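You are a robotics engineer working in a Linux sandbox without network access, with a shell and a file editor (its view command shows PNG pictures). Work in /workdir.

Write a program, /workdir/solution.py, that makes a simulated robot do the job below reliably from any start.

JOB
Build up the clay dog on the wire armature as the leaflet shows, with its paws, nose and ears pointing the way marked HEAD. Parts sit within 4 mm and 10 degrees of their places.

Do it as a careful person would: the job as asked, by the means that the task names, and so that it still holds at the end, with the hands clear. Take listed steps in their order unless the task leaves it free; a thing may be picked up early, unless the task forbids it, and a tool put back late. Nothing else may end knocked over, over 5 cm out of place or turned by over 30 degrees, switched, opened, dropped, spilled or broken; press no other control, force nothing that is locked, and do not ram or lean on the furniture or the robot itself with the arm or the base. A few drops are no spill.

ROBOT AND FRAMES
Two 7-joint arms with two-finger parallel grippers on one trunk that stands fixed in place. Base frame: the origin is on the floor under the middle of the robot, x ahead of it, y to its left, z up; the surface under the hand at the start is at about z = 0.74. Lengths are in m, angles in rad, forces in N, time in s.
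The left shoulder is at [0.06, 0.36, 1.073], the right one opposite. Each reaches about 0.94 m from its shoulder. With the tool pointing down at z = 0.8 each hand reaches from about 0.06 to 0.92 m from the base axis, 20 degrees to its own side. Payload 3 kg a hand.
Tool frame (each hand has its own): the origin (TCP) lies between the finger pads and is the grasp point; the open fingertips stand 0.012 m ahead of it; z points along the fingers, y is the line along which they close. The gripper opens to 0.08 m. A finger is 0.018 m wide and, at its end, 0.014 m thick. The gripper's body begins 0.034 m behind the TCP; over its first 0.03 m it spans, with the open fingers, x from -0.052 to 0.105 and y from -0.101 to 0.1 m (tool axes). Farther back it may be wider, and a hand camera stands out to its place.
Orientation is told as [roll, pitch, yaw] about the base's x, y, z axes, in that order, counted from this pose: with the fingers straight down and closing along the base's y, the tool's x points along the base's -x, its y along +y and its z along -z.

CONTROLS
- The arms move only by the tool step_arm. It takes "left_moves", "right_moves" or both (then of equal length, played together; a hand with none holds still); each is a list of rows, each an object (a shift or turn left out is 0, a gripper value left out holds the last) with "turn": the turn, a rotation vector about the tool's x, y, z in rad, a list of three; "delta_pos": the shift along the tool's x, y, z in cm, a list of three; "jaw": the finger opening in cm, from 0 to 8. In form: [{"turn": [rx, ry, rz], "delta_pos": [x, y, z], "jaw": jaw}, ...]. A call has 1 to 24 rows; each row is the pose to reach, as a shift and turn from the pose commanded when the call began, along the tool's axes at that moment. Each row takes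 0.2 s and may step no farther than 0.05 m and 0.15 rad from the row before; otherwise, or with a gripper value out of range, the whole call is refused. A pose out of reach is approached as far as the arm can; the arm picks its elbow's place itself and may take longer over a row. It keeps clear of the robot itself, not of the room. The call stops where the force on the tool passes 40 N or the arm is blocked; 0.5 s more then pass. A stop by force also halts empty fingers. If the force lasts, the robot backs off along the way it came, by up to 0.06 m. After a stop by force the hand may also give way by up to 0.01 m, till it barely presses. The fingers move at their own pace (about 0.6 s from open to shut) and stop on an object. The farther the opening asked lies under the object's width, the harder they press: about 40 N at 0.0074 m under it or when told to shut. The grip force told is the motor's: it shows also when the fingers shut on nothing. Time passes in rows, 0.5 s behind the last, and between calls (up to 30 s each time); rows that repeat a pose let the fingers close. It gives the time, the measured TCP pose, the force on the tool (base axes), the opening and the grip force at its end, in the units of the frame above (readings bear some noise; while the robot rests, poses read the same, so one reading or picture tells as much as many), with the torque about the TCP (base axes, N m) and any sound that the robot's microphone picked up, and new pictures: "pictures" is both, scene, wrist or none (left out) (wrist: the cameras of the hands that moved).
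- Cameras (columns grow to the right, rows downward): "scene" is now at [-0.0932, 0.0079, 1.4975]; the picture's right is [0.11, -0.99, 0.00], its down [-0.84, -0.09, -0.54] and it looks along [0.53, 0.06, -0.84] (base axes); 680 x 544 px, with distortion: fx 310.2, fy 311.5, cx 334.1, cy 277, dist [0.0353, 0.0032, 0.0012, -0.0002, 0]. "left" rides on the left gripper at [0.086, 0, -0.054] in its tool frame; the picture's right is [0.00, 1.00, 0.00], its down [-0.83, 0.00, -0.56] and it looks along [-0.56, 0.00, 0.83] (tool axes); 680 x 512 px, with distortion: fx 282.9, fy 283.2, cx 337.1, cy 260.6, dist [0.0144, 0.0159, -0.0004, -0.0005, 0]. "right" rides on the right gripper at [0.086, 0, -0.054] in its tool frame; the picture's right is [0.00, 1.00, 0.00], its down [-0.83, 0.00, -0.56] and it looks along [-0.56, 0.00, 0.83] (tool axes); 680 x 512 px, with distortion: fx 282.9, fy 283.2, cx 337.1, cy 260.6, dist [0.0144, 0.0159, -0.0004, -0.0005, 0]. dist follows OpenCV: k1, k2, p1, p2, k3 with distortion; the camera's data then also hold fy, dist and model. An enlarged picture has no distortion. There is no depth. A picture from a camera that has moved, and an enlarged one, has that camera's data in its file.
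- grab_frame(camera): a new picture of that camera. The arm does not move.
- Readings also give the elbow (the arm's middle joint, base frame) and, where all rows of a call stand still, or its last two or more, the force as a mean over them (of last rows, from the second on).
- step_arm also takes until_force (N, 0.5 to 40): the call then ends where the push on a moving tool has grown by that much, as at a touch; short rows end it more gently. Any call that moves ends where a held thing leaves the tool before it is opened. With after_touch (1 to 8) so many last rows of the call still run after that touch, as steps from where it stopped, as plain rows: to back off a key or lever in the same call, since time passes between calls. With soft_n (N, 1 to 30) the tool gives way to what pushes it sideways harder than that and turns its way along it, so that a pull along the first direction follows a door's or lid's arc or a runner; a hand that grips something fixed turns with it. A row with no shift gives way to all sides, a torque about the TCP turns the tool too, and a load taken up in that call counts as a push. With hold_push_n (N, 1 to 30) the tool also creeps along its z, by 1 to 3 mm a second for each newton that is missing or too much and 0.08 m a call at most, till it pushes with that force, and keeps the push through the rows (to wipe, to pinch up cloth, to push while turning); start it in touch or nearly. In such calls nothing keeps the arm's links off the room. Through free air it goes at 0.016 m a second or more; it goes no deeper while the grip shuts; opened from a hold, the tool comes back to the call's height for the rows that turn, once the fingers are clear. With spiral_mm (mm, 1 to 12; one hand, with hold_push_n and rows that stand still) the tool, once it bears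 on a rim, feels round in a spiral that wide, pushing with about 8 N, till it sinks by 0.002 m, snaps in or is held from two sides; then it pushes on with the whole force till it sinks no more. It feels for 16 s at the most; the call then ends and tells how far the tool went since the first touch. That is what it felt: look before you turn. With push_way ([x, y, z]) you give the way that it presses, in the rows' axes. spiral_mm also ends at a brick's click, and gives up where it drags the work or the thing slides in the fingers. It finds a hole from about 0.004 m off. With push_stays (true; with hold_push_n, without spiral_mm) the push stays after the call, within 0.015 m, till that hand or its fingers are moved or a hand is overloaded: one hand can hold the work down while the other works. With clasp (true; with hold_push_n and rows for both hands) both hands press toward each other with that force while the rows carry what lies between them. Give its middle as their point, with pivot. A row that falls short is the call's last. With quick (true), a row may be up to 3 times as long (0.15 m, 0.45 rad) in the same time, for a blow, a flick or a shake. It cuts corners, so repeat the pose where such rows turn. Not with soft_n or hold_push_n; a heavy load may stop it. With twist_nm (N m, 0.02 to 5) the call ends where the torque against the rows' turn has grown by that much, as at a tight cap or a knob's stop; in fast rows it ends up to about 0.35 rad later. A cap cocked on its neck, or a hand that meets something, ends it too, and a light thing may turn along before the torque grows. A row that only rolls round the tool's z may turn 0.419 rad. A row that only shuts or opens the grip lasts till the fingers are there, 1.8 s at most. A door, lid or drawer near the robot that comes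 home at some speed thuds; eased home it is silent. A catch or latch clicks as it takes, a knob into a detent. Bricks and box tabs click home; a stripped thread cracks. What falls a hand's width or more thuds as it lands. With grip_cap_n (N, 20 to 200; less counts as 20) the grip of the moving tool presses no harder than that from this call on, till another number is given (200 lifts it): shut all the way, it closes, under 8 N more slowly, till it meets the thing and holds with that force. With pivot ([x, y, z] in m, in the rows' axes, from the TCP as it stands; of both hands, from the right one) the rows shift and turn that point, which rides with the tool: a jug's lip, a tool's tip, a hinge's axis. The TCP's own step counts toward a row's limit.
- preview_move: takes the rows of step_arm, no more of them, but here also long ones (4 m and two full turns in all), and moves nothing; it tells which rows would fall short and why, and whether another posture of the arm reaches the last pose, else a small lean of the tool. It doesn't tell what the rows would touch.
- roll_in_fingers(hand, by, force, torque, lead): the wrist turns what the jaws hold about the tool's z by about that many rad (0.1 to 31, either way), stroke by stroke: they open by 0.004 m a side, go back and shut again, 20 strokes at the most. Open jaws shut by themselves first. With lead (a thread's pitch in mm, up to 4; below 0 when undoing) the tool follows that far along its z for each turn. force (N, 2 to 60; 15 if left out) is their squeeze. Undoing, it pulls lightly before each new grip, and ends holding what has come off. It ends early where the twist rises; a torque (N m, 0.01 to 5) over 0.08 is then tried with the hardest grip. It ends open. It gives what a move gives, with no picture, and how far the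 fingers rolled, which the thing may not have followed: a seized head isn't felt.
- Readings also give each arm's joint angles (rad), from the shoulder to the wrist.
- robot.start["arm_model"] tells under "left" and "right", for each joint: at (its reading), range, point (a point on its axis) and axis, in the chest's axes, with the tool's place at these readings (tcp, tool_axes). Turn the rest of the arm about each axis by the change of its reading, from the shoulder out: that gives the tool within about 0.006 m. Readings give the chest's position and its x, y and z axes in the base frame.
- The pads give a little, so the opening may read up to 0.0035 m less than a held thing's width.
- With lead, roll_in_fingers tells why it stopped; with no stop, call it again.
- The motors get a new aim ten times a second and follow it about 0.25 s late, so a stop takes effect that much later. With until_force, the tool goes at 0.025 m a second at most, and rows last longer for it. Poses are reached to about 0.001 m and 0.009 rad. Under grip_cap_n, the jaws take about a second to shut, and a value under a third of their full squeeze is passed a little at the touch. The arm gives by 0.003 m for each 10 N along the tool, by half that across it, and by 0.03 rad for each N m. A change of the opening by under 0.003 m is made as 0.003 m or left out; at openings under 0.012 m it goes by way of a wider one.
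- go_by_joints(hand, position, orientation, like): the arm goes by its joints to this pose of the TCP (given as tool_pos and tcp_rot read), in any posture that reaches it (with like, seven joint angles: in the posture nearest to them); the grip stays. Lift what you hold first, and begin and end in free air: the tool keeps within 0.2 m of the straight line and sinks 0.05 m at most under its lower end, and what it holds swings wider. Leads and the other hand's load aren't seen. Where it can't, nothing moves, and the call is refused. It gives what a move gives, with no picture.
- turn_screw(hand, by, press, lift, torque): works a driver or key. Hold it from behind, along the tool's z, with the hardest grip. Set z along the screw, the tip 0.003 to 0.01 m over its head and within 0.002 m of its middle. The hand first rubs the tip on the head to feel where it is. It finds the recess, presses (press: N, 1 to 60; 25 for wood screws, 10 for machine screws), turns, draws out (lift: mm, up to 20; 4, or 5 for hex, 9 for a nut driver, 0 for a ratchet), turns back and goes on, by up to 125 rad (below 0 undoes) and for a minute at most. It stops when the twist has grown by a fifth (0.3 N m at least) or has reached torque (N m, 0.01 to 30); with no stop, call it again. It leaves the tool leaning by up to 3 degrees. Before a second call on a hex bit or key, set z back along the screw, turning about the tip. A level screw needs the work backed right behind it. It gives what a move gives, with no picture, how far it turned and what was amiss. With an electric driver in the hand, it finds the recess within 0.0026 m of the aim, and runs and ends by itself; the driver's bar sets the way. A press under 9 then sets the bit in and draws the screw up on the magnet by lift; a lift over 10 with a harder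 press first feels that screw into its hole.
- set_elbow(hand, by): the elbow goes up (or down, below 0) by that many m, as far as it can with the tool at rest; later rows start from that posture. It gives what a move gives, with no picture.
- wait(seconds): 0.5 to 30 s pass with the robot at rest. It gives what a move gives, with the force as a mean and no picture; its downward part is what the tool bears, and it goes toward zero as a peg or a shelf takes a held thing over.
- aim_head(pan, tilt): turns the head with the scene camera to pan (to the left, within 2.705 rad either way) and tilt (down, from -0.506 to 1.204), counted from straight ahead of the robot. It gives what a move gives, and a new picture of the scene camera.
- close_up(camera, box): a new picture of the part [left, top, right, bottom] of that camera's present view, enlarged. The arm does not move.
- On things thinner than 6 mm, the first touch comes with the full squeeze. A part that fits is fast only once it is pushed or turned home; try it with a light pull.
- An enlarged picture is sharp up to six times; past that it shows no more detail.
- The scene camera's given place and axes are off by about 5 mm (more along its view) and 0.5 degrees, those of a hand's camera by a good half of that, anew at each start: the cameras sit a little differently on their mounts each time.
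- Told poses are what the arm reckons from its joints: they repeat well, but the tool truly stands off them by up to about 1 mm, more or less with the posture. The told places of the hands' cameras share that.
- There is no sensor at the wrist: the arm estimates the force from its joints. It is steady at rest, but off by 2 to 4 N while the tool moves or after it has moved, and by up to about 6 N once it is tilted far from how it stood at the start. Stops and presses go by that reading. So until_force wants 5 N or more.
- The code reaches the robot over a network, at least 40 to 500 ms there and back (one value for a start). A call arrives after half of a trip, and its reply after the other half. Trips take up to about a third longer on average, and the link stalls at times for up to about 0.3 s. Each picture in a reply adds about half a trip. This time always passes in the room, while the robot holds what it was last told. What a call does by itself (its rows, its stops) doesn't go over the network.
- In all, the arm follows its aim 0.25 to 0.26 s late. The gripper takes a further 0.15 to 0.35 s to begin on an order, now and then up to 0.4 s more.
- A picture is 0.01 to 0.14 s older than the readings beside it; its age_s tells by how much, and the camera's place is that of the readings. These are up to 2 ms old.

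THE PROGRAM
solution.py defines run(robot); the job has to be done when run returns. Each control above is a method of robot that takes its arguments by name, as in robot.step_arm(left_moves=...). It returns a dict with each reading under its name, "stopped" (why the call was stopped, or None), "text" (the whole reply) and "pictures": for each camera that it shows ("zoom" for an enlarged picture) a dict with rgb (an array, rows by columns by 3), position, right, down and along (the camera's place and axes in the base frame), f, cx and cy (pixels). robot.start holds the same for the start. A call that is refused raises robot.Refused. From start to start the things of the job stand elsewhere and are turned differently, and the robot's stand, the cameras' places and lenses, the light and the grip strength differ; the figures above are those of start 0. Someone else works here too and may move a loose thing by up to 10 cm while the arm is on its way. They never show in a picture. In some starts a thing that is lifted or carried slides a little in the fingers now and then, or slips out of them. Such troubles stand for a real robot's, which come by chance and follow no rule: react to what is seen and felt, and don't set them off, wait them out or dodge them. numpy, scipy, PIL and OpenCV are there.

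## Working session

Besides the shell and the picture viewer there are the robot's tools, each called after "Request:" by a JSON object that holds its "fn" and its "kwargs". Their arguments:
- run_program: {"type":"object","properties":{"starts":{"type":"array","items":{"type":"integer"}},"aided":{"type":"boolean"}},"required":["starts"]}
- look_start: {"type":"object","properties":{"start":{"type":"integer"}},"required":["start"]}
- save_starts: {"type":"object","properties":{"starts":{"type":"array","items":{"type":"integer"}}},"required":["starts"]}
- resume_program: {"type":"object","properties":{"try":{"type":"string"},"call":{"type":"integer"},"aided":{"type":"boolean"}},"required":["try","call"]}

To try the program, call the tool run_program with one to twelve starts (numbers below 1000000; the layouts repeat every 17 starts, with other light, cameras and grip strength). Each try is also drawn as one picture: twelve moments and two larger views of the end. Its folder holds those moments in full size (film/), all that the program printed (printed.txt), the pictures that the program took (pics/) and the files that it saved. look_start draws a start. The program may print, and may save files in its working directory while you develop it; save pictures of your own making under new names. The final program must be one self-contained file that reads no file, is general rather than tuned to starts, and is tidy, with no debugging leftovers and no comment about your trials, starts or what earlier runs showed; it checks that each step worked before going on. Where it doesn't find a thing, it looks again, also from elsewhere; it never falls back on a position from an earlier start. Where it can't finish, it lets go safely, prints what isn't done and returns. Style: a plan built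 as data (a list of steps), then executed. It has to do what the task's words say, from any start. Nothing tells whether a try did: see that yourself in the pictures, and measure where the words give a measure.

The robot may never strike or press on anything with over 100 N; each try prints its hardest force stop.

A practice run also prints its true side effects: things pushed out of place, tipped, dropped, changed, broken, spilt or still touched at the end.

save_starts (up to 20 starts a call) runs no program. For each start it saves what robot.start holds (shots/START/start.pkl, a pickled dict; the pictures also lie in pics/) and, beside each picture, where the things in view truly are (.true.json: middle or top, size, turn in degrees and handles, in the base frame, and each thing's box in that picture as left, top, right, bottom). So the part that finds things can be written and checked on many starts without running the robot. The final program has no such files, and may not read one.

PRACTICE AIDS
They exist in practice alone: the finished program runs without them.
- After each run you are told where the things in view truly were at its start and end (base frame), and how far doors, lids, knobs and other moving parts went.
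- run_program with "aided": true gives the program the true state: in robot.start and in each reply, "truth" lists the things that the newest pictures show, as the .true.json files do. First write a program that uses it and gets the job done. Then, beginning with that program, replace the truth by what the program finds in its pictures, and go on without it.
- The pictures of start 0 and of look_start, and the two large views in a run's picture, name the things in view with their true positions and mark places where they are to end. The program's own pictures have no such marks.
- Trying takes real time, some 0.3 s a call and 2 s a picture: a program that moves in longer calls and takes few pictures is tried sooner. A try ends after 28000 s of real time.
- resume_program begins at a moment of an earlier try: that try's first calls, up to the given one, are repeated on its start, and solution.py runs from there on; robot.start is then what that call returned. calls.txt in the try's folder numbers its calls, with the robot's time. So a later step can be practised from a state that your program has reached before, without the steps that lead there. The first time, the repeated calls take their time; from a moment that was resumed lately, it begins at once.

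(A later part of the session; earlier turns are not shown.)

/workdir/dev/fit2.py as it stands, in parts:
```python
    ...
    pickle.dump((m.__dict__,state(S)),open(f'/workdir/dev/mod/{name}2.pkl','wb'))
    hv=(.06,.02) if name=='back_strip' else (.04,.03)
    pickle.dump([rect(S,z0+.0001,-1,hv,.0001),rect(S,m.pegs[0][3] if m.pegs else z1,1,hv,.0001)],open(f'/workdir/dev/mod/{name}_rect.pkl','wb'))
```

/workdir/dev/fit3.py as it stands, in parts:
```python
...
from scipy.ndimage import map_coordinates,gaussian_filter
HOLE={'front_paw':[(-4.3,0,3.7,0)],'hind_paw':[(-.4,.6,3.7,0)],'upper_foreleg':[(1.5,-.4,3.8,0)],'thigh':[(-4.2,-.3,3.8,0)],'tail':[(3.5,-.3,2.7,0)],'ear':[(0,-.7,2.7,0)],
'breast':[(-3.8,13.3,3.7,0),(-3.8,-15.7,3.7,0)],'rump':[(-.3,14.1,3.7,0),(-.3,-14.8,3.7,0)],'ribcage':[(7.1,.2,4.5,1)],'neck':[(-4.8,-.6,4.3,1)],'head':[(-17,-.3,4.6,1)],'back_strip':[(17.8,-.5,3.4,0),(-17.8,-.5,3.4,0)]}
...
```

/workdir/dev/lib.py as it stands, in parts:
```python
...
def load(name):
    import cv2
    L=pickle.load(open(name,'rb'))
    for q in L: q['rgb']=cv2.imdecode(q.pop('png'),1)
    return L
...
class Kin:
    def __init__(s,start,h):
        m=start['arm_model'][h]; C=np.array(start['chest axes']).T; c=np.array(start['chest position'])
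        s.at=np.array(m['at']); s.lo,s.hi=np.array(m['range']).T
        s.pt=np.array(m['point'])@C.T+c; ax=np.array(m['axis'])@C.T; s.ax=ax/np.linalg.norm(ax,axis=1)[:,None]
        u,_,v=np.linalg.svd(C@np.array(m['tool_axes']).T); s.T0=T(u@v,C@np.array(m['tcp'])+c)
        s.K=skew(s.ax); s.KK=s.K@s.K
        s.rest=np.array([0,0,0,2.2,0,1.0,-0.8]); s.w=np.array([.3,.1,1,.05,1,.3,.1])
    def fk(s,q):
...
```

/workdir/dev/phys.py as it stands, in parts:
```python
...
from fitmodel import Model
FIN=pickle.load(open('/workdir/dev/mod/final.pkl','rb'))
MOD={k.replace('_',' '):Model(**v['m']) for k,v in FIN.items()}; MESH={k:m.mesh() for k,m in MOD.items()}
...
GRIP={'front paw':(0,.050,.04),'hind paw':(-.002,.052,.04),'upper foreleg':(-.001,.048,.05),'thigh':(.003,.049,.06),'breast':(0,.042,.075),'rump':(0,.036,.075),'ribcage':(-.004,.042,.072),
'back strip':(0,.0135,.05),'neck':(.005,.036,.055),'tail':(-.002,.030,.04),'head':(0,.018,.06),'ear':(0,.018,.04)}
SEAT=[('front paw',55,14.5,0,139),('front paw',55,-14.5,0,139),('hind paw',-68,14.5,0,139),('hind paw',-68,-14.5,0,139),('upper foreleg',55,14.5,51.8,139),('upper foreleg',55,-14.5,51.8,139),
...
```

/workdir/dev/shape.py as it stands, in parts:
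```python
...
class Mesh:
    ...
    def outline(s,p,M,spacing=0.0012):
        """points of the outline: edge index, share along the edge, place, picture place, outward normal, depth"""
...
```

View /workdir/runs/012_start10/film.png

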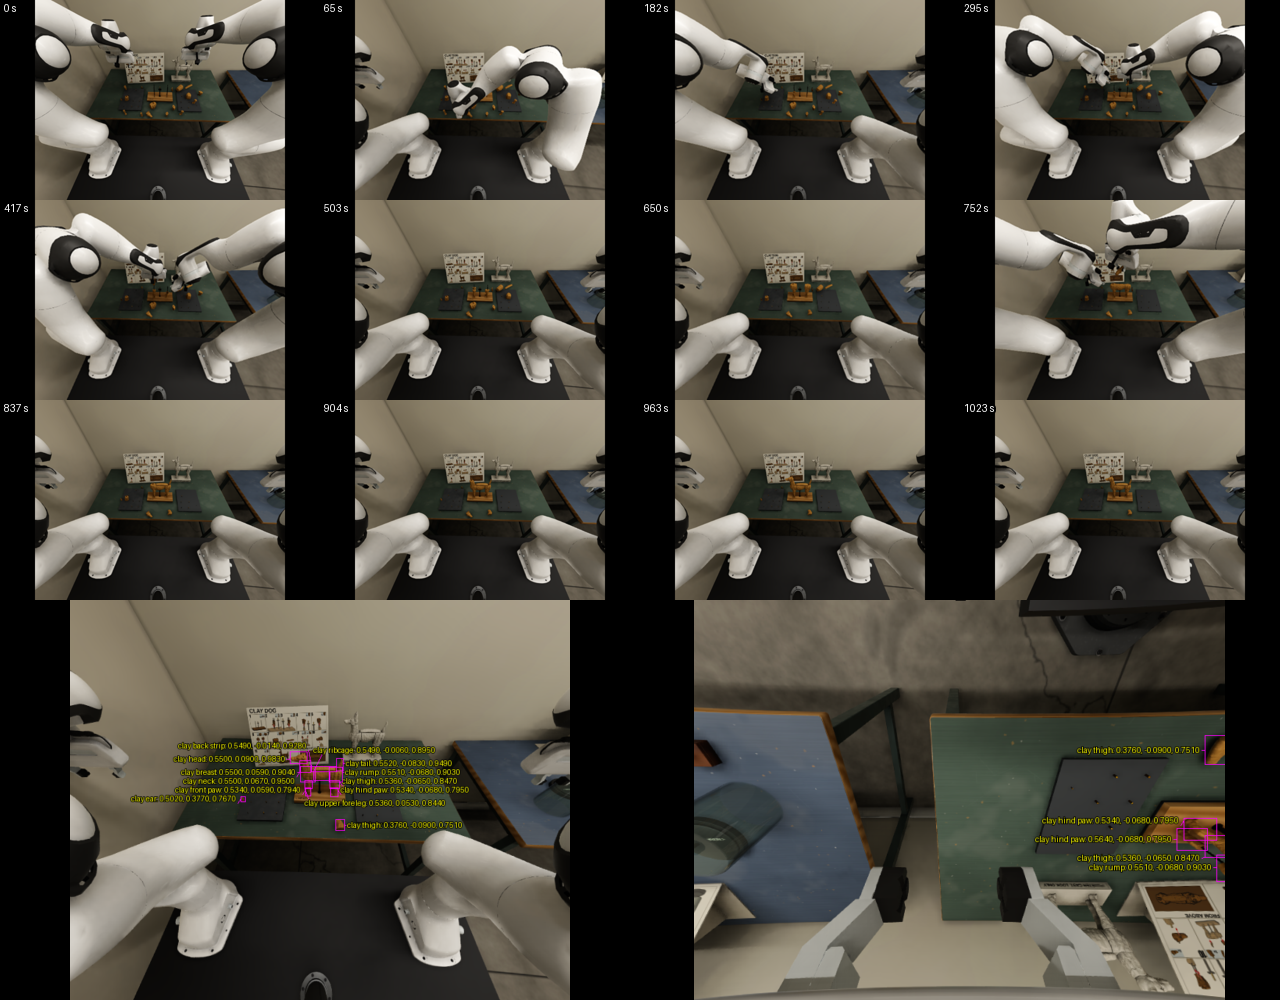

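```bash
cd /workdir; head -20 runs/012_start10/printed.txt; tail -32 runs/012_start10/calls.txt | cut -c1-260; head -8 runs/012_start40/printed.txt
```

```text
armature [550.21   0.16 768.66] 89.96712005731365 {'left': array([-0.21, -0.02, -7.35, -0.57,  0.86,  6.93]), 'right': array([ 2.6 ,  4.87, -1.78,  1.13, -0.13, -2.21])} 0.11011490542147881 0.7589372571146711
0 front paw right w 0.0171
  inhand [-0.3, -0.7, -0.6, 0.4, 0.3, -0.7] 0.99
  in  135.7:[0, 1, 0] 108.9:[-1, 0, 0] 83.9:[-3, 2, 0] 58.8:[-4, 3, 1] grip 0.0168
  end [8.0, -0.3, 1.2, 0.1] 0
1 front paw right w 0.0171
  inhand [0.2, -0.9, 0.4, 0.5, 0.0, -0.3] 0.99
  in  134.4:[1, 1, 0] 109.9:[1, 1, 0] 83.4:[1, 2, 0] 57.8:[0, 1, 0] grip 0.0171
  end [-1.0, 0.7, 0.9, 0.1] 0
2 hind paw left w 0.024
  inhand [-0.6, 0.6, -2.3, 2.1, 0.4, 0.6] 0.99
  in  135.5:[0, -2, 1] 108.6:[1, -3, 1] 83.8:[2, -5, 2] 54.8:[1, -4, 3] grip 0.024
  end [-2.0, -0.6, 2.2, 0.1] 0
3 hind paw right w 0.024
  inhand [0.4, 1.1, -2.2, 1.5, 0.3, -0.3] 0.99
  in  134.7:[1, 1, 1] 108.8:[1, 0, 1] 82.3:[1, 0, 0] 55.8:[2, 0, 2] grip 0.024
  end [-11.0, -0.5, 1.3, 0.1] 0
4 upper foreleg left w 0.0297
  inhand [1.2, -1.0, 1.5, 0.8, 0.2, 0.6] 0.99
  in  82.8:[0, 0, 0] 58.7:[1, -4, 2] 32.8:[2, -5, 1] 9.2:[0, -5, 3] grip 0.0297
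619 971.0 s step_arm
620 973.0 s step_arm
621 974.2 s wait
622 975.2 s step_arm
623 976.6 s step_arm
624 978.3 s step_arm
625 981.8 s go_by_joints
626 982.9 s wait
627 983.0 s grab_frame
628 986.5 s go_by_joints
629 987.6 s wait
630 989.2 s step_arm
631 990.7 s step_arm
632 992.8 s step_arm
633 994.1 s wait
634 995.0 s step_arm
635 996.8 s step_arm
636 998.6 s step_arm
637 1002.0 s go_by_joints
638 1003.1 s wait
639 1003.2 s grab_frame
640 1006.8 s go_by_joints
641 1007.8 s wait
642 1009.5 s step_arm
643 1011.0 s step_arm
644 1013.0 s step_arm
645 1014.2 s wait
646 1015.1 s step_arm
647 1016.7 s step_arm
648 1018.5 s step_arm
649 1022.0 s go_by_joints
650 1023.0 s wait
armature [449.96 -50.35 769.54] 89.77523919882593 {'left': array([ 4.06, -0.57, -0.79,  0.52, -0.2 , -4.07]), 'right': array([-2.13,  1.84,  5.88,  5.91,  3.12,  5.67])} 0.09968374230406168 0.41006338877510684
0 front paw left w 0.017
  inhand [0.0, -1.2, -0.1, 0.7, 1.3, 0.0] 0.99
  in  135.9:[-1, -2, 2] 108.8:[-2, -1, 2] 83.6:[-2, -1, 1] 57.8:[-1, 0, 3] grip 0.017
  end [6.2, 0.1, -0.7, 0.1] 0
1 front paw right w 0.017
  inhand [0.7, -1.1, 0.8, 0.7, 0.6, 0.1] 0.99
  in  134.4:[0, -1, 0] 109.8:[0, -3, 0] 83.5:[0, -2, -1] 57.9:[1, -1, -1] grip 0.017
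```

```bash
cd /workdir; df -h . | tail -1
python3 - <<'E'
import pickle,numpy as np,sys
sys.path.insert(0,'dev')
from lib import *
np.set_printoptions(precision=3,suppress=True,linewidth=160)
s=pickle.load(open('shots/0/start.pkl','rb'))
for h in ('left',):
    k=Kin(s,h); print(k.lo,k.hi); M,P,A=k.fk(np.array([0,0,0,np.pi/2,0,np.pi/2,0.])); print(M[0]); print(np.c_[P[0],A[0]])
print([k for k in s]); print({k:(v if np.size(v)<6 else np.shape(v)) for k,v in s['pictures']['left'].items()})
import json; print(open('runs/012_start10/pics/'+sorted(__import__('os').listdir('runs/012_start10/pics'))[12]).read()[:700])
E
python3 -c "
import cv2,numpy as np
a=cv2.imread('/workdir/runs/012_start10/film/'+sorted(__import__('os').listdir('/workdir/runs/012_start10/film'))[7]); print(a.shape, sorted(__import__('os').listdir('/workdir/runs/012_start10/film')))"
```

```text
/dev/vda        252G  3.7G   78G   5% /
[-2.862 -1.728 -2.862  0.105 -2.862 -0.576 -3.648] [2.862 1.728 2.862 3.037 2.862 3.124 2.077]
[[-1.     0.    -0.     0.614]
 [ 0.     1.     0.     0.36 ]
 [ 0.     0.    -1.     1.265]
 [ 0.     0.     0.     1.   ]]
[[ 0.06   0.36   1.073  0.     0.    -1.   ]
 [ 0.06   0.36   1.073  0.     1.     0.   ]
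 [ 0.06   0.36   1.389  0.    -0.    -1.   ]
 [ 0.142  0.36   1.389 -0.     1.    -0.   ]
 [ 0.526  0.36   1.472 -1.    -0.    -0.   ]
 [ 0.526  0.36   1.472  0.     1.     0.   ]
 [ 0.614  0.36   1.365  0.    -0.     1.   ]]
['stopped', 'text', 'time_s', 'left_tool_pos', 'left_tcp_rot', 'left_wrist_force', 'left_wrist_torque', 'left_grip_width', 'left_grip_force', 'left_joint angles', 'left_elbow', 'right_tool_pos', 'right_tcp_rot', 'right_wrist_force', 'right_wrist_torque', 'right_grip_width', 'right_grip_force', 'right_joint angles', 'right_elbow', 'chest position', 'chest axes', 'head pan, tilt', 'pictures', 'arm_model']
{'position': array([0.43 , 0.295, 1.061]), 'right': array([ 0.001,  1.   , -0.001]), 'down': array([ 0.827, -0.   ,  0.562]), 'along': array([ 0.562, -0.001, -0.827]), 'f': 282.9, 'cx': 337.1, 'cy': 260.6, 'fy': 283.2, 'dist': array([ 0.014,  0.016, -0.   , -0.001,  0.   ]), 'model': 'radial', 'age_s': 0.081, 'rgb': (512, 680, 3)}
{"position": [0.4221, 0.2099, 0.99], "right": [0.8638, 0.5039, -0.0014], "down": [0.2893, -0.4935, 0.8203], "along": [0.4126, -0.709, -0.5719], "f": 731.4, "cx": 339.9, "cy": 263.1, "age_s": 0.127}
(400, 640, 3) ['00_0s.png', '01_65s.png', '02_182s.png', '03_295s.png', '04_417s.png', '05_503s.png', '06_650s.png', '07_752s.png', '08_837s.png', '09_904s.png', '10_963s.png', '11_1023s.png']
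```

```bash
cd /workdir; mkdir -p src; cat > src/a_head.py <<'E'
"""Builds the clay dog on its wire armature.

The hand cameras map the table, find the armature and tell each clay part by its outline. For each
step of PLAN a grip is sought that is free both where the part lies and at its seat; if there is
none, the part is first set down in a better way. The other hand's camera then measures how the part
sits in the fingers, the part is lowered onto its wire or peg, and its place is checked in pictures.

Lengths are in metres and angles in radians, unless noted. The armature's frame lies in the middle
of the board's top, with x toward HEAD. A part's frame lies between its holes on its underside, with
the armature's axes once the part is in place.
"""
from collections import namedtuple
from functools import cached_property

import cv2
import numpy as np
from scipy import ndimage
from scipy.spatial import ConvexHull
from scipy.spatial.transform import Rotation

# The leaflet. Seats and the top of the wire or peg are in mm in the armature's frame; "on" names the
# part whose pegs carry this one.
Step = namedtuple("Step", "part seats peg_top on", defaults=[None])
PLAN = [
    Step("front paw", [(55, 14.5, 0), (55, -14.5, 0)], 139),
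    Step("hind paw", [(-68, 14.5, 0), (-68, -14.5, 0)], 139),
    Step("upper foreleg", [(55, 14.5, 51.8), (55, -14.5, 51.8)], 139),
    Step("thigh", [(-68, 14.5, 54.1), (-68, -14.5, 54.1)], 139),
    Step("rump", [(-68, 0, 104.2)], 139),
    Step("breast", [(55, 0, 100.5)], 139),
    Step("ribcage", [(2, 0, 94.3)], 124),
    Step("back strip", [(-13.8, 0.5, 152.4)], 160, "ribcage"),
    Step("tail", [(-79.6, 0, 151.8)], 165.5, "rump"),
    Step("neck", [(63, 0, 152.3)], 172, "breast"),
    Step("head", [(74, 0, 196.4)], 212, "neck"),
    Step("ear", [(70.7, 10.5, 225.6), (70.7, -10.5, 225.6)], 234.2, "head"),
]

# The workplace.
TABLE, MAT_TOP, BOARD_TOP = 0.740, 0.752, 0.768
AREA = np.array([[0.14, -0.62], [0.92, 0.62]])
BOARD = np.array([[0.125, 0.055, 0], [-0.125, 0.055, 0], [-0.125, -0.055, 0], [0.125, -0.055, 0]])
WIRES = np.array([[0.055, 0.0145, 0], [0.055, -0.0145, 0], [-0.068, 0.0145, 0], [-0.068, -0.0145, 0]])
WIRE_TOP = 0.139
POST = np.array([0.002, 0, 0])
TRAVEL = 1.19                           # height of the tool for long moves and for most pictures
SHOW_AT = np.array([0.43, 0, 1.17])     # where a held part is shown to the other hand's camera

# The robot. The hand is a set of boxes in the tool frame: low corner, high corner, and the finger
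# (-1 or 1) that the box moves with.
SIDE = {"left": 1, "right": -1}
OTHER = {"left": "right", "right": "left"}
HAND = [
    ((-0.009, 0, -0.008), (0.009, 0.015, 0.012), 1),
    ((-0.009, -0.015, -0.008), (0.009, 0, 0.012), -1),
    ((-0.0105, 0.003, -0.034), (0.0105, 0.027, -0.008), 1),
    ((-0.0105, -0.027, -0.034), (0.0105, -0.003, -0.008), -1),
    ((-0.021, -0.102, -0.06), (0.021, 0.102, -0.033), 0),
    ((-0.032, -0.104, -0.125), (0.032, 0.104, -0.06), 0),
    ((-0.052, -0.016, -0.078), (-0.03, 0.016, -0.042), 0),
    ((0.068, -0.014, -0.081), (0.106, 0.014, -0.046), 0),
    ((0.02, -0.006, -0.095), (0.08, 0.006, -0.072), 0),
    ((-0.048, -0.088, -0.16), (0.048, 0.088, -0.1), 0),
]
POINTING_DOWN = np.diag([-1.0, 1.0, -1.0])
CAMERA_AT = np.array([0.0865, 0, -0.054])
CAMERA_AXES = np.array([[0, 1, 0], [-0.8271, 0, -0.5622], [-0.5622, 0, 0.8271]]).T
FULL_OPEN = 0.08
GRIP_FORCE = 25
UP = np.array([0.0, 0.0, 1.0])


# ---------------------------------------------------------------------------------------- geometry

def pose(rotation=np.eye(3), position=np.zeros(3)):
    rotation, position = np.asarray(rotation), np.asarray(position)
    result = np.zeros(np.broadcast_shapes(rotation.shape[:-2], position.shape[:-1]) + (4, 4))
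    result[..., :3, :3], result[..., :3, 3], result[..., 3, 3] = rotation, position, 1
    return result


def inverse(frame):
    back = np.swapaxes(frame[..., :3, :3], -1, -2)
    return pose(back, -(back @ frame[..., :3, 3:])[..., 0])


def apply(frame, points):
    if frame.ndim == 2:
        return points @ frame[:3, :3].T + frame[:3, 3]
    return points @ np.swapaxes(frame[:, :3, :3], 1, 2) + frame[:, None, :3, 3]


def turn(vector):
    return Rotation.from_rotvec(vector).as_matrix()


def turn_z(angle):
    return turn(np.multiply.outer(angle, UP))


def turn_vector(rotation):
    return Rotation.from_matrix(rotation).as_rotvec()


def heading(frame):
    return np.arctan2(frame[1, 0] - frame[0, 1], frame[0, 0] + frame[1, 1])


def raised(frame, height):
    return pose(position=np.multiply.outer(height, UP)) @ frame


def unit(vectors):
    return vectors / (np.linalg.norm(vectors, axis=-1, keepdims=True) + 1e-12)


def circle(count):
    angles = 2 * np.pi * np.arange(count) / count
    return np.c_[np.cos(angles), np.sin(angles)]


def grid(*axes):
    return np.stack(np.meshgrid(*axes, indexing="ij"), -1)


def facing(azimuth, tilt=0.0):
    """Tool axes with the camera looking toward the azimuth and the fingers tilted that way."""
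    return turn_z(azimuth) @ turn([0, -tilt, 0]) @ POINTING_DOWN


def between(start, goal, step, angle=0.13):
    """Evenly spaced poses on the straight way from start to goal, the goal included."""
    spin, shift = turn_vector(start[:3, :3].T @ goal[:3, :3]), goal[:3, 3] - start[:3, 3]
    count = int(max(np.linalg.norm(shift) / step, np.linalg.norm(spin) / angle)) + 1
    shares = np.arange(1, count + 1)[:, None] / count
    return pose(start[:3, :3] @ turn(shares * spin), start[:3, 3] + shares * shift)


def hand_boxes(opening):
    return np.array([[low, high] + np.array([0, side * opening / 2, 0]) for low, high, side in HAND])


def hidden(points, eye, tool, opening, margin=0.0015):
    """Which of the points a hand hides from the eye."""
    boxes, local = hand_boxes(opening), apply(inverse(tool), points)
    way = apply(inverse(tool), eye) - local + 1e-12
    first, second = (boxes[:, None, 0] - margin - local) / way, (boxes[:, None, 1] + margin - local) / way
    enter, leave = np.minimum(first, second).max(2), np.maximum(first, second).min(2)
    return ((enter < leave) & (leave > 0) & (enter < 1)).any(0)


class Arm:
    """The kinematics of one arm, for many postures at once."""

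    REST = np.array([0, 0, 0, 2.2, 0, 1.0, -0.8])
    WEIGHT = np.array([0.3, 0.1, 1, 0.05, 1, 0.3, 0.1])

    def __init__(self, start, hand):
        model = start["arm_model"][hand]
        chest = pose(np.transpose(start["chest axes"]), start["chest position"])
        self.zero, (self.low, self.high) = np.array(model["at"]), np.transpose(model["range"])
        self.points = apply(chest, np.array(model["point"]))
        self.axes = unit(np.array(model["axis"]) @ chest[:3, :3].T)
        self.cross = np.cross(np.eye(3), self.axes[:, None])
        self.tool = chest @ pose(turn(turn_vector(np.transpose(model["tool_axes"]))), model["tcp"])

    def forward(self, joints):
        """The tool's poses, and a point on each joint's axis with that axis."""
        angles = (joints - self.zero)[..., None, None]
        turns = np.eye(3) + np.sin(angles) * self.cross + (1 - np.cos(angles)) * (self.cross @ self.cross)
        rotation, shift, points, axes = np.eye(3)[None], np.zeros((len(joints), 3)), [], []
        for joint in range(7):
            points.append(rotation @ self.points[joint] + shift)
            rotation = rotation @ turns[:, joint]
            axes.append(rotation @ self.axes[joint])
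            shift = points[-1] - rotation @ self.points[joint]
        return pose(rotation, shift) @ self.tool, np.stack(points, 1), np.stack(axes, 1)

    def strain(self, joints):
        """How awkward postures are (far from rest, near a limit, wrist straight), and the gradient."""
        over = np.maximum(joints - self.high + 0.45, 0) - np.maximum(self.low + 0.45 - joints, 0)
        over[:, 5] -= np.maximum(0.5 - joints[:, 5], 0)
        away = joints - self.REST
        return (self.WEIGHT * away ** 2 + 20 * over ** 2).sum(1), self.WEIGHT * away + 20 * over

    def solve(self, goals, joints, rounds=50, ease=0.25):
        """Postures that reach the goals, sought from the given ones, and their strain (inf: not reached)."""
        for left in range(rounds, 0, -1):
            tool, points, axes = self.forward(joints)
            spin = turn_vector(goals[:, :3, :3] @ np.swapaxes(tool[:, :3, :3], 1, 2))
            error = np.hstack([goals[:, :3, 3] - tool[:, :3, 3], 0.3 * spin])[..., None]
            rates = np.concatenate([np.cross(axes, tool[:, None, :3, 3] - points), 0.3 * axes], 2)
            jacobian = np.swapaxes(rates, 1, 2)
            wish = -np.clip(self.strain(joints)[1] * ease * (left > 8), -0.15, 0.15)[..., None]
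            rest = np.linalg.solve(jacobian @ rates + 2e-4 * np.eye(6), error - jacobian @ wish)
            change = (wish + rates @ rest)[..., 0]
            change *= np.minimum(1, 0.4 / (np.abs(change).max(1, keepdims=True) + 1e-9))
            joints = np.clip(joints + change, self.low + 0.06, self.high - 0.06)
        return joints, np.where(np.linalg.norm(error, axis=(1, 2)) < 1e-3, self.strain(joints)[0], np.inf)

    def best(self, goals):
        """The easiest posture for each goal, and its strain."""
        seeds = self.REST + np.outer([-1.8, 0, 1.8], np.eye(7)[6])
        joints, strain = self.solve(np.repeat(goals, 3, 0), np.tile(seeds, (len(goals), 1)))
        pick = 3 * np.arange(len(goals)) + strain.reshape(-1, 3).argmin(1)
        return joints[pick], strain[pick]

    def balls(self, joints):
        """Centres and radii of balls that enclose the wrist and the forearm."""
        _, points, axes = self.forward(joints)
        elbow, wrist, flange = points[:, 3], points[:, 5], points[:, 6]
        back, out = unit(elbow - wrist), axes[:, 5]
        centres = [flange + 0.05 * axes[:, 6], flange + 0.11 * axes[:, 6], wrist, wrist + 0.075 * out,
                   wrist + 0.08 * (back + out), wrist + 0.16 * back + 0.05 * out, wrist + 0.24 * back,
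                   wrist + 0.32 * back]
        return np.stack(centres, 1), np.array([0.055, 0.06, 0.06, 0.06, 0.055, 0.065, 0.075, 0.08])

    def above(self, goals):
        """Poses at travel height over the goals, drawn in or out to where the arm reaches well."""
        tops = raised(goals, TRAVEL - goals[:, 2, 3])
        out = tops[:, :2, 3] - 0.2 * tops[:, :2, 2] - self.points[0, :2]
        radius = np.linalg.norm(out, axis=1, keepdims=True)
        tops[:, :2, 3] += out * (np.clip(radius, 0.36, 0.64) / radius - 1)
        return tops
E
cat > src/m_robot.py <<'E'


# ------------------------------------------------------------------------------------------ motion

class Trouble(Exception):
    """An attempt has failed in a way that another attempt may mend."""


class Body:
    """Moves the arms and takes pictures."""

    def __init__(self, robot):
        self.robot, self.reading = robot, robot.start
        self.arms = {hand: Arm(robot.start, hand) for hand in SIDE}
        self.cameras = {hand: Camera(robot.start["pictures"][hand]) for hand in SIDE}
        self.parked = set()

    def tool(self, hand):
        rotation = Rotation.from_euler("xyz", self.reading[hand + "_tcp_rot"]).as_matrix()
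        return pose(rotation @ POINTING_DOWN, self.reading[hand + "_tool_pos"])

    def opening(self, hand):
        return self.reading[hand + "_grip_width"]

    def joints(self, hand):
        return np.array(self.reading[hand + "_joint angles"])

    def wait(self, seconds=0.5):
        self.reading = self.robot.wait(seconds=seconds)

    def slide(self, hand, *goals, step=0.04, jaw=None, **options):
        """Moves in straight lines through the goals. Gives the reason for a stop, or None."""
        self.parked.discard(hand)
        corners = (self.tool(hand),) + goals
        way = np.concatenate([between(start, goal, step) for start, goal in zip(corners, goals)])
        for first in range(0, len(way), 22):
            rows = [{"turn": turn_vector(row[:3, :3]).tolist(), "delta_pos": (100 * row[:3, 3]).tolist()}
                    for row in inverse(self.tool(hand)) @ way[first:first + 22]]
            if jaw is not None:
                rows[0]["jaw"] = 100 * float(min(jaw, FULL_OPEN))
            self.reading = self.robot.step_arm(**{hand + "_moves": rows}, **options)
            if self.reading["stopped"]:
                return self.reading["stopped"]
        return None

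    def set_jaw(self, hand, opening):
        row = {"jaw": 100 * float(min(opening, FULL_OPEN))}
        self.reading = self.robot.step_arm(**{hand + "_moves": [row]}, grip_cap_n=GRIP_FORCE)
        self.wait()

    def rise(self, hand):
        """Goes straight up until the hand is clear of all that stands on the table."""
        tool = self.tool(hand)
        if tool[2, 3] < TRAVEL - 0.03:
            return self.slide(hand, *way_up(self.arms[hand], tool[None])[0])
        return None

    def swing(self, hand, joints):
        """Goes by the joints to a posture at travel height, if need be by way of easier ones."""
        self.parked.discard(hand)
        arm = self.arms[hand]
        home = arm.best(pose(facing(0), [[0.5, 0.3 * SIDE[hand], TRAVEL + 0.05]]))[0][0]
        stops = [np.r_[home[:6], end[6]] for end in (self.joints(hand), joints)]
        for route in ([joints], [home, joints], stops + [joints]):
            try:
                for stop in route:
                    goal = arm.forward(stop[None])[0][0]
                    angles = Rotation.from_matrix(goal[:3, :3] @ POINTING_DOWN).as_euler("xyz")
                    self.reading = self.robot.go_by_joints(hand=hand, position=goal[:3, 3].tolist(),
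                                                           orientation=angles.tolist(), like=stop.tolist())
                    if self.reading["stopped"]:
                        raise Trouble(f"the {hand} arm was stopped on its way: {self.reading['stopped']}")
                return
            except self.robot.Refused:
                continue
        raise Trouble(f"the {hand} arm found no way")

    def park(self, hand):
        if hand not in self.parked:
            self.rise(hand)
            place = pose(facing(0), [[0.36, 0.62 * SIDE[hand], TRAVEL]])
            self.swing(hand, self.arms[hand].best(place)[0][0])
            self.parked.add(hand)

    def travel(self, hand, joints):
        """Takes one arm to a posture at travel height, with the other out of the way."""
        self.rise(hand)
        self.park(OTHER[hand])
        self.swing(hand, joints)

    def picture(self, hand, target, radius, fingers=False):
        """An enlarged picture of a ball around the target; the fingers are left out unless asked for."""
        camera, tool = self.cameras[hand], self.tool(hand)
        box = camera.box(apply(inverse(tool), target), radius, fingers)
        shot = self.robot.close_up(camera=hand, box=box)["pictures"]["zoom"]
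        return Picture(shot, camera, (tool, self.opening(hand)) if fingers else None)

    def viewpoints(self, target, count, elevations=(42, 55, 75)):
        """Hands and postures at travel height that see the target from directions far apart."""
        options = []
        for hand, arm in self.arms.items():
            tools, ways = [], []
            for elevation in np.radians(elevations):
                for azimuth in np.radians(np.arange(0, 360, 30)):
                    axes = facing(azimuth, max(np.radians(52) - elevation, 0))
                    offset = axes @ CAMERA_AT
                    way = np.array([np.cos(azimuth), np.sin(azimuth), -np.tan(elevation)])
                    eye = target + way * (TRAVEL + offset[2] - target[2]) / way[2]
                    if 0.2 < (eye - offset)[0] < 0.78 and abs(eye[1]) < 0.66:
                        tools.append(pose(axes, eye - offset))
                        ways.append(unit(way))
            if tools:
                joints, strain = arm.best(np.array(tools))
                options += [(hand, *option) for option in zip(joints, strain, ways) if option[1] < 4]
        chosen = []
        while options and len(chosen) < count:
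            def merit(option):
                hand, _, strain, way = option
                apart = min([np.linalg.norm(way - other[3]) for other in chosen], default=1)
                new_hand = bool(chosen) and all(hand != other[0] for other in chosen)
                return apart + 0.5 * way[2] - 0.06 * strain - 0.12 * new_hand
            chosen.append(options.pop(int(np.argmax([merit(option) for option in options]))))
        return [(hand, joints) for hand, joints, _, _ in chosen]

    def look(self, targets, radius, count, **options):
        """Pictures of each target from several sides, taken along a short round."""
        views = [(*view, target) for target in targets for view in self.viewpoints(target, count, **options)]
        pictures = []
        while views:
            effort = [np.abs(joints - self.joints(hand)).max() + 9 * (hand in self.parked)
                      for hand, joints, _ in views]
            hand, joints, target = views.pop(int(np.argmin(effort)))
            try:
                self.travel(hand, joints)
            except Trouble:
                continue
            self.wait()
            pictures.append(self.picture(hand, target, radius))
        return pictures


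def way_up(arm, tools):
    """For each tool pose the corners of its way to travel height: straight up, then over to the top."""
    clear = raised(tools, np.maximum(1.1 - tools[:, 2, 3], 0.02))
    return np.stack([clear, arm.above(tools)], 1)
E
cat > src/d_picture.py <<'E'


# ---------------------------------------------------------------------------------------- pictures

class Camera:
    """A hand camera: its lens, the error of its mount and the colour in which it shows the table."""

    def __init__(self, shot):
        self.focal, self.centre = shot["f"], np.array([shot["cx"], shot["cy"]])
        self.size = np.array(shot["rgb"].shape[1::-1])
        self.mount = np.zeros(6)
        self.table_colour = None

    def box(self, target, radius, fingers):
        """The part of the view around a ball that is given in the tool frame."""
        local = (target - CAMERA_AT) @ CAMERA_AXES
        middle = self.centre + self.focal * local[:2] / local[2]
        room = np.array([self.size[0], self.size[1] if fingers else self.centre[1] + 0.24 * self.focal])
        half = np.clip(radius * self.focal * np.linalg.norm(local) / local[2] ** 2, 43, room[1] / 2)
        span = np.minimum(2 * half * self.size / self.size[1], room)
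        corner = np.clip(middle - span / 2, 0, room - span)
        return [int(value) for value in (*corner, *(corner + span))]

    def learn_colour(self, pictures):
        pixels = np.vstack([cv2.blur(picture.rgb, (5, 5))[::8, ::8].reshape(-1, 3) for picture in pictures])
        green = pixels[:, 1] / (pixels[:, 0] + 1.0 * pixels[:, 2] + 5)
        self.table_colour = np.median(pixels[green > np.percentile(green, 75)], 0)


class Picture:
    """An enlarged picture. "screen" is the pose and opening of a hand that may hide things in it."""

    def __init__(self, shot, camera, screen=None):
        self.rgb, self.camera, self.screen = shot["rgb"], camera, screen
        axes = np.stack([shot["right"], shot["down"], shot["along"]], 1)
        self.told = pose(turn(turn_vector(axes)), shot["position"])
        self.focal, self.centre = shot["f"], np.array([shot["cx"], shot["cy"]]) - 0.5
        self.size = np.array(self.rgb.shape[1::-1])
        self.holder = np.eye(4)
        self.place()

    def place(self, shift=np.zeros(3)):
        mount = self.camera.mount
        self.frame = pose(position=shift) @ self.told @ pose(turn(mount[:3]), mount[3:])
        self.eye = self.frame[:3, 3]

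    @cached_property
    def colour(self):
        return cv2.GaussianBlur(self.rgb.astype(np.float32), (0, 0), 0.8)

    @cached_property
    def clay(self):
        """Above zero on clay, brass and wood, below it on all else."""
        red, _, blue = self.camera.table_colour
        return self.colour[..., 0] - np.float32(2 * red / blue) * self.colour[..., 2]

    @cached_property
    def gap(self):
        """The distance in pixels to the rim of the clay, below zero within it."""
        mask = (self.clay > 2).astype(np.uint8)
        return cv2.distanceTransform(1 - mask, cv2.DIST_L2, 3) - cv2.distanceTransform(mask, cv2.DIST_L2, 3)

    def project(self, points):
        local = (points - self.eye) @ self.frame[:3, :3]
        depth = np.maximum(local[..., 2], 0.01)
        return self.centre + self.focal * local[..., :2] / depth[..., None], depth

    def shows(self, pixels, border=4):
        return ((pixels > border) & (pixels < self.size - 1 - border)).all(-1)

    def sample(self, image, pixels):
        pixels = pixels.astype(np.float32)
        return cv2.remap(image, pixels[..., 0], pixels[..., 1], cv2.INTER_LINEAR, None, cv2.BORDER_REPLICATE)

    def nearest(self, image, pixels):
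        index = np.clip(pixels + 0.5, 0, self.size - 1).astype(np.int32)
        return image[index[..., 1], index[..., 0]]

    def sight_planes(self, pixels, normals):
        """Normals, in the camera's axes, of the planes of sight through lines in the picture."""
        return unit(np.c_[normals, -(normals * (pixels - self.centre)).sum(1) / self.focal])
E
cat > dev/rec.py <<'E'
"""dev only: record and replay robot calls"""
import pickle,cv2,numpy as np
def pack(r):
    r=dict(r); r['pictures']={k:dict(p,rgb=cv2.imencode('.png',p['rgb'])[1]) for k,p in (r.get('pictures') or {}).items()}; return r
def unpack(r):
    r=dict(r); r['pictures']={k:dict(p,rgb=cv2.imdecode(p['rgb'],1)) for k,p in r['pictures'].items()}; return r
class Rec:
    def __init__(s,rb,name='rec.pkl'):
        s.rb=rb; s.start=rb.start; s.Refused=rb.Refused; s.f=open(name,'wb'); s.truth=rb.start.get('truth'); s.n=0; s.put(('start',{},pack(rb.start)))
    def put(s,x): pickle.dump(x,s.f); s.f.flush()
    def __getattr__(s,name):
        def call(**kw):
            s.n+=1
            try: r=getattr(s.rb,name)(**kw)
            except s.rb.Refused as e: s.put((name,kw,str(e))); raise
            s.put((name,kw,pack(r))); return r
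        return call
def read(name):
    L=[]
    with open(name,'rb') as f:
        while True:
            try: L.append(pickle.load(f))
            except Exception: return L
class End(BaseException): pass
class Replay:
    class Refused(Exception): pass
    def __init__(s,name,stop=None): s.L=read(name); s.start=unpack(s.L[0][2]); s.n=0; s.stop=stop
    def __getattr__(s,name):
        def call(**kw):
            s.n+=1
            if s.n>=len(s.L) or s.n==s.stop: raise End(f'end at {s.n}')
            nm,k,r=s.L[s.n]
            if nm!=name: raise End(f'call {s.n}: {name} instead of {nm}')
            if isinstance(r,str): raise s.Refused(r)
            return unpack(r)
        return call
E
cat > dev/build.py <<'E'
import glob,pickle,numpy as np
F=pickle.load(open('/workdir/dev/mod/final.pkl','rb'))
def table():
    out=['MODELS = {']
    for n in ['front_paw','hind_paw','upper_foreleg','thigh','rump','breast','ribcage','back_strip','tail','neck','head','ear']:
        m=F[n]['m']; pegs=[tuple(round(v*1e3,1)+0.0 for v in map(float,p[:5]))+(4 if p[5]==4 else 8,) for p in m['pegs']]
        out.append(f'    "{n.replace("_"," ")}": ("{m["axis"]}", {pegs}, """')
        for t,h in zip(m['t'],m['h']): out.append('        %4d'%round(t*1e4)+''.join(' %3d'%round(v*1e4) for v in h))
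        out[-1]+='"""),'
    return '\n'.join(out+['}'])
s=''.join(open(f).read() for f in sorted(glob.glob('/workdir/src/*.py'))).replace('MODELS = {}',table())
open('/workdir/dev/dog.py','w').write(s); print(len(s.split('\n')),'lines; longest',max(map(len,s.split('\n'))))
E
python3 dev/build.py; cat > solution.py <<'E'
import sys; sys.path.insert(0,'/workdir/dev')
from dog import *
from rec import Rec
def run(robot):
    r=Rec(robot); b=Body(r)
    for h in SIDE: b.rise(h)
    P=b.look([np.array([x,y,0.76]) for x in (0.34,0.64) for y in (-.4,-.14,.14,.4)],0.24,4)
    print(len(P),r.n,b.reading['time_s'])
E
python3 - <<'E'
import sys; sys.path.insert(0,'/workdir/dev')
from dog import *
import pickle,time
class R: start=pickle.load(open('/workdir/shots/0/start.pkl','rb'))
b=Body(R); np.set_printoptions(precision=2,suppress=True)
for x in (0.34,0.64):
  for y in (.14,.4):
    t=time.time(); T=np.array([x,y,.76]); V=b.viewpoints(T,4); print(x,y,round(time.time()-t,2))
    for h,q in V:
        G=b.arms[h].forward(q[None])[0][0]; e=apply(G,CAMERA_AT); d=T-e; print('  ',h,G[:3,3],round(np.degrees(np.arctan2(d[1],d[0]))),round(np.degrees(np.arctan2(-d[2],np.hypot(*d[:2])))),q,b.cameras[h].box(apply(inverse(G),T),.24,False))
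print(b.arms['left'].best(pose(facing(0), [[0.36, 0.62, TRAVEL]])))
E
```

```text
451 lines; longest 109
0.34 0.14 0.05
   right [ 0.34 -0.29  1.19] 90 42 [ 0.23 -0.89 -0.06  2.53  0.12  1.47 -1.39] [207, 133, 466, 328]
   left [0.34 0.57 1.19] -90 42 [-0.4  -0.62 -0.24  2.32  0.01  1.52 -2.16] [207, 133, 466, 328]
   left [0.59 0.14 1.19] -180 55 [ 0.3   0.04  0.09  1.71 -0.    1.39 -2.75] [184, 98, 489, 328]
   left [0.3  0.14 1.19] 0 75 [ 0.48 -0.77  0.19  2.44  0.13  1.46  0.61] [135, 10, 538, 313]
0.34 0.4 0.05
   right [ 0.34 -0.03  1.19] 90 42 [ 0.67 -0.48  0.13  2.28  0.19  1.22 -0.84] [207, 133, 466, 328]
   left [0.56 0.53 1.19] -150 55 [-0.23 -0.12 -0.09  1.9  -0.01  1.36 -2.93] [184, 98, 489, 328]
   left [0.3  0.4  1.19] 0 75 [-0.16 -1.04 -0.    2.58 -0.    1.59 -0.16] [135, 10, 538, 313]
   left [0.71 0.19 1.19] 150 42 [ 0.22  0.6   0.11  0.88 -0.1   1.84 -3.37] [207, 133, 466, 328]
0.64 0.14 0.05
   right [ 0.43 -0.23  1.19] 60 42 [ 0.28 -0.62  0.01  2.39  0.13  1.25 -0.8 ] [207, 133, 466, 328]
   left [0.64 0.57 1.19] -90 42 [-0.36  0.22 -0.04  1.47  0.17  1.52 -1.98] [207, 133, 466, 328]
   left [0.27 0.35 1.19] -30 42 [-0.   -1.26 -0.03  2.7   0.06  1.55 -0.53] [207, 133, 466, 328]
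   left [0.68 0.14 1.19] -180 75 [ 0.27  0.34  0.09  1.3  -0.03  1.5  -2.79] [135, 10, 538, 313]
0.64 0.4 0.05
   right [ 0.64 -0.03  1.19] 90 42 [ 0.37  0.31  0.13  1.38  0.11  1.37 -1.09] [207, 133, 466, 328]
   left [0.27 0.61 1.19] -30 42 [-0.61 -0.78 -0.27  2.45 -0.02  1.41 -1.32] [207, 133, 466, 328]
   left [0.68 0.42 1.19] -150 75 [-0.1   0.19 -0.    1.52  0.    1.43 -2.72] [135, 10, 538, 313]
   right [0.27 0.19 1.19] 30 42 [ 0.95 -0.01  0.29  1.81 -0.12  1.21  0.74] [207, 133, 466, 328]
(array([[-0.53, -0.52, -0.15,  2.28, -0.07,  1.38, -0.64]]), array([0.19]))
```

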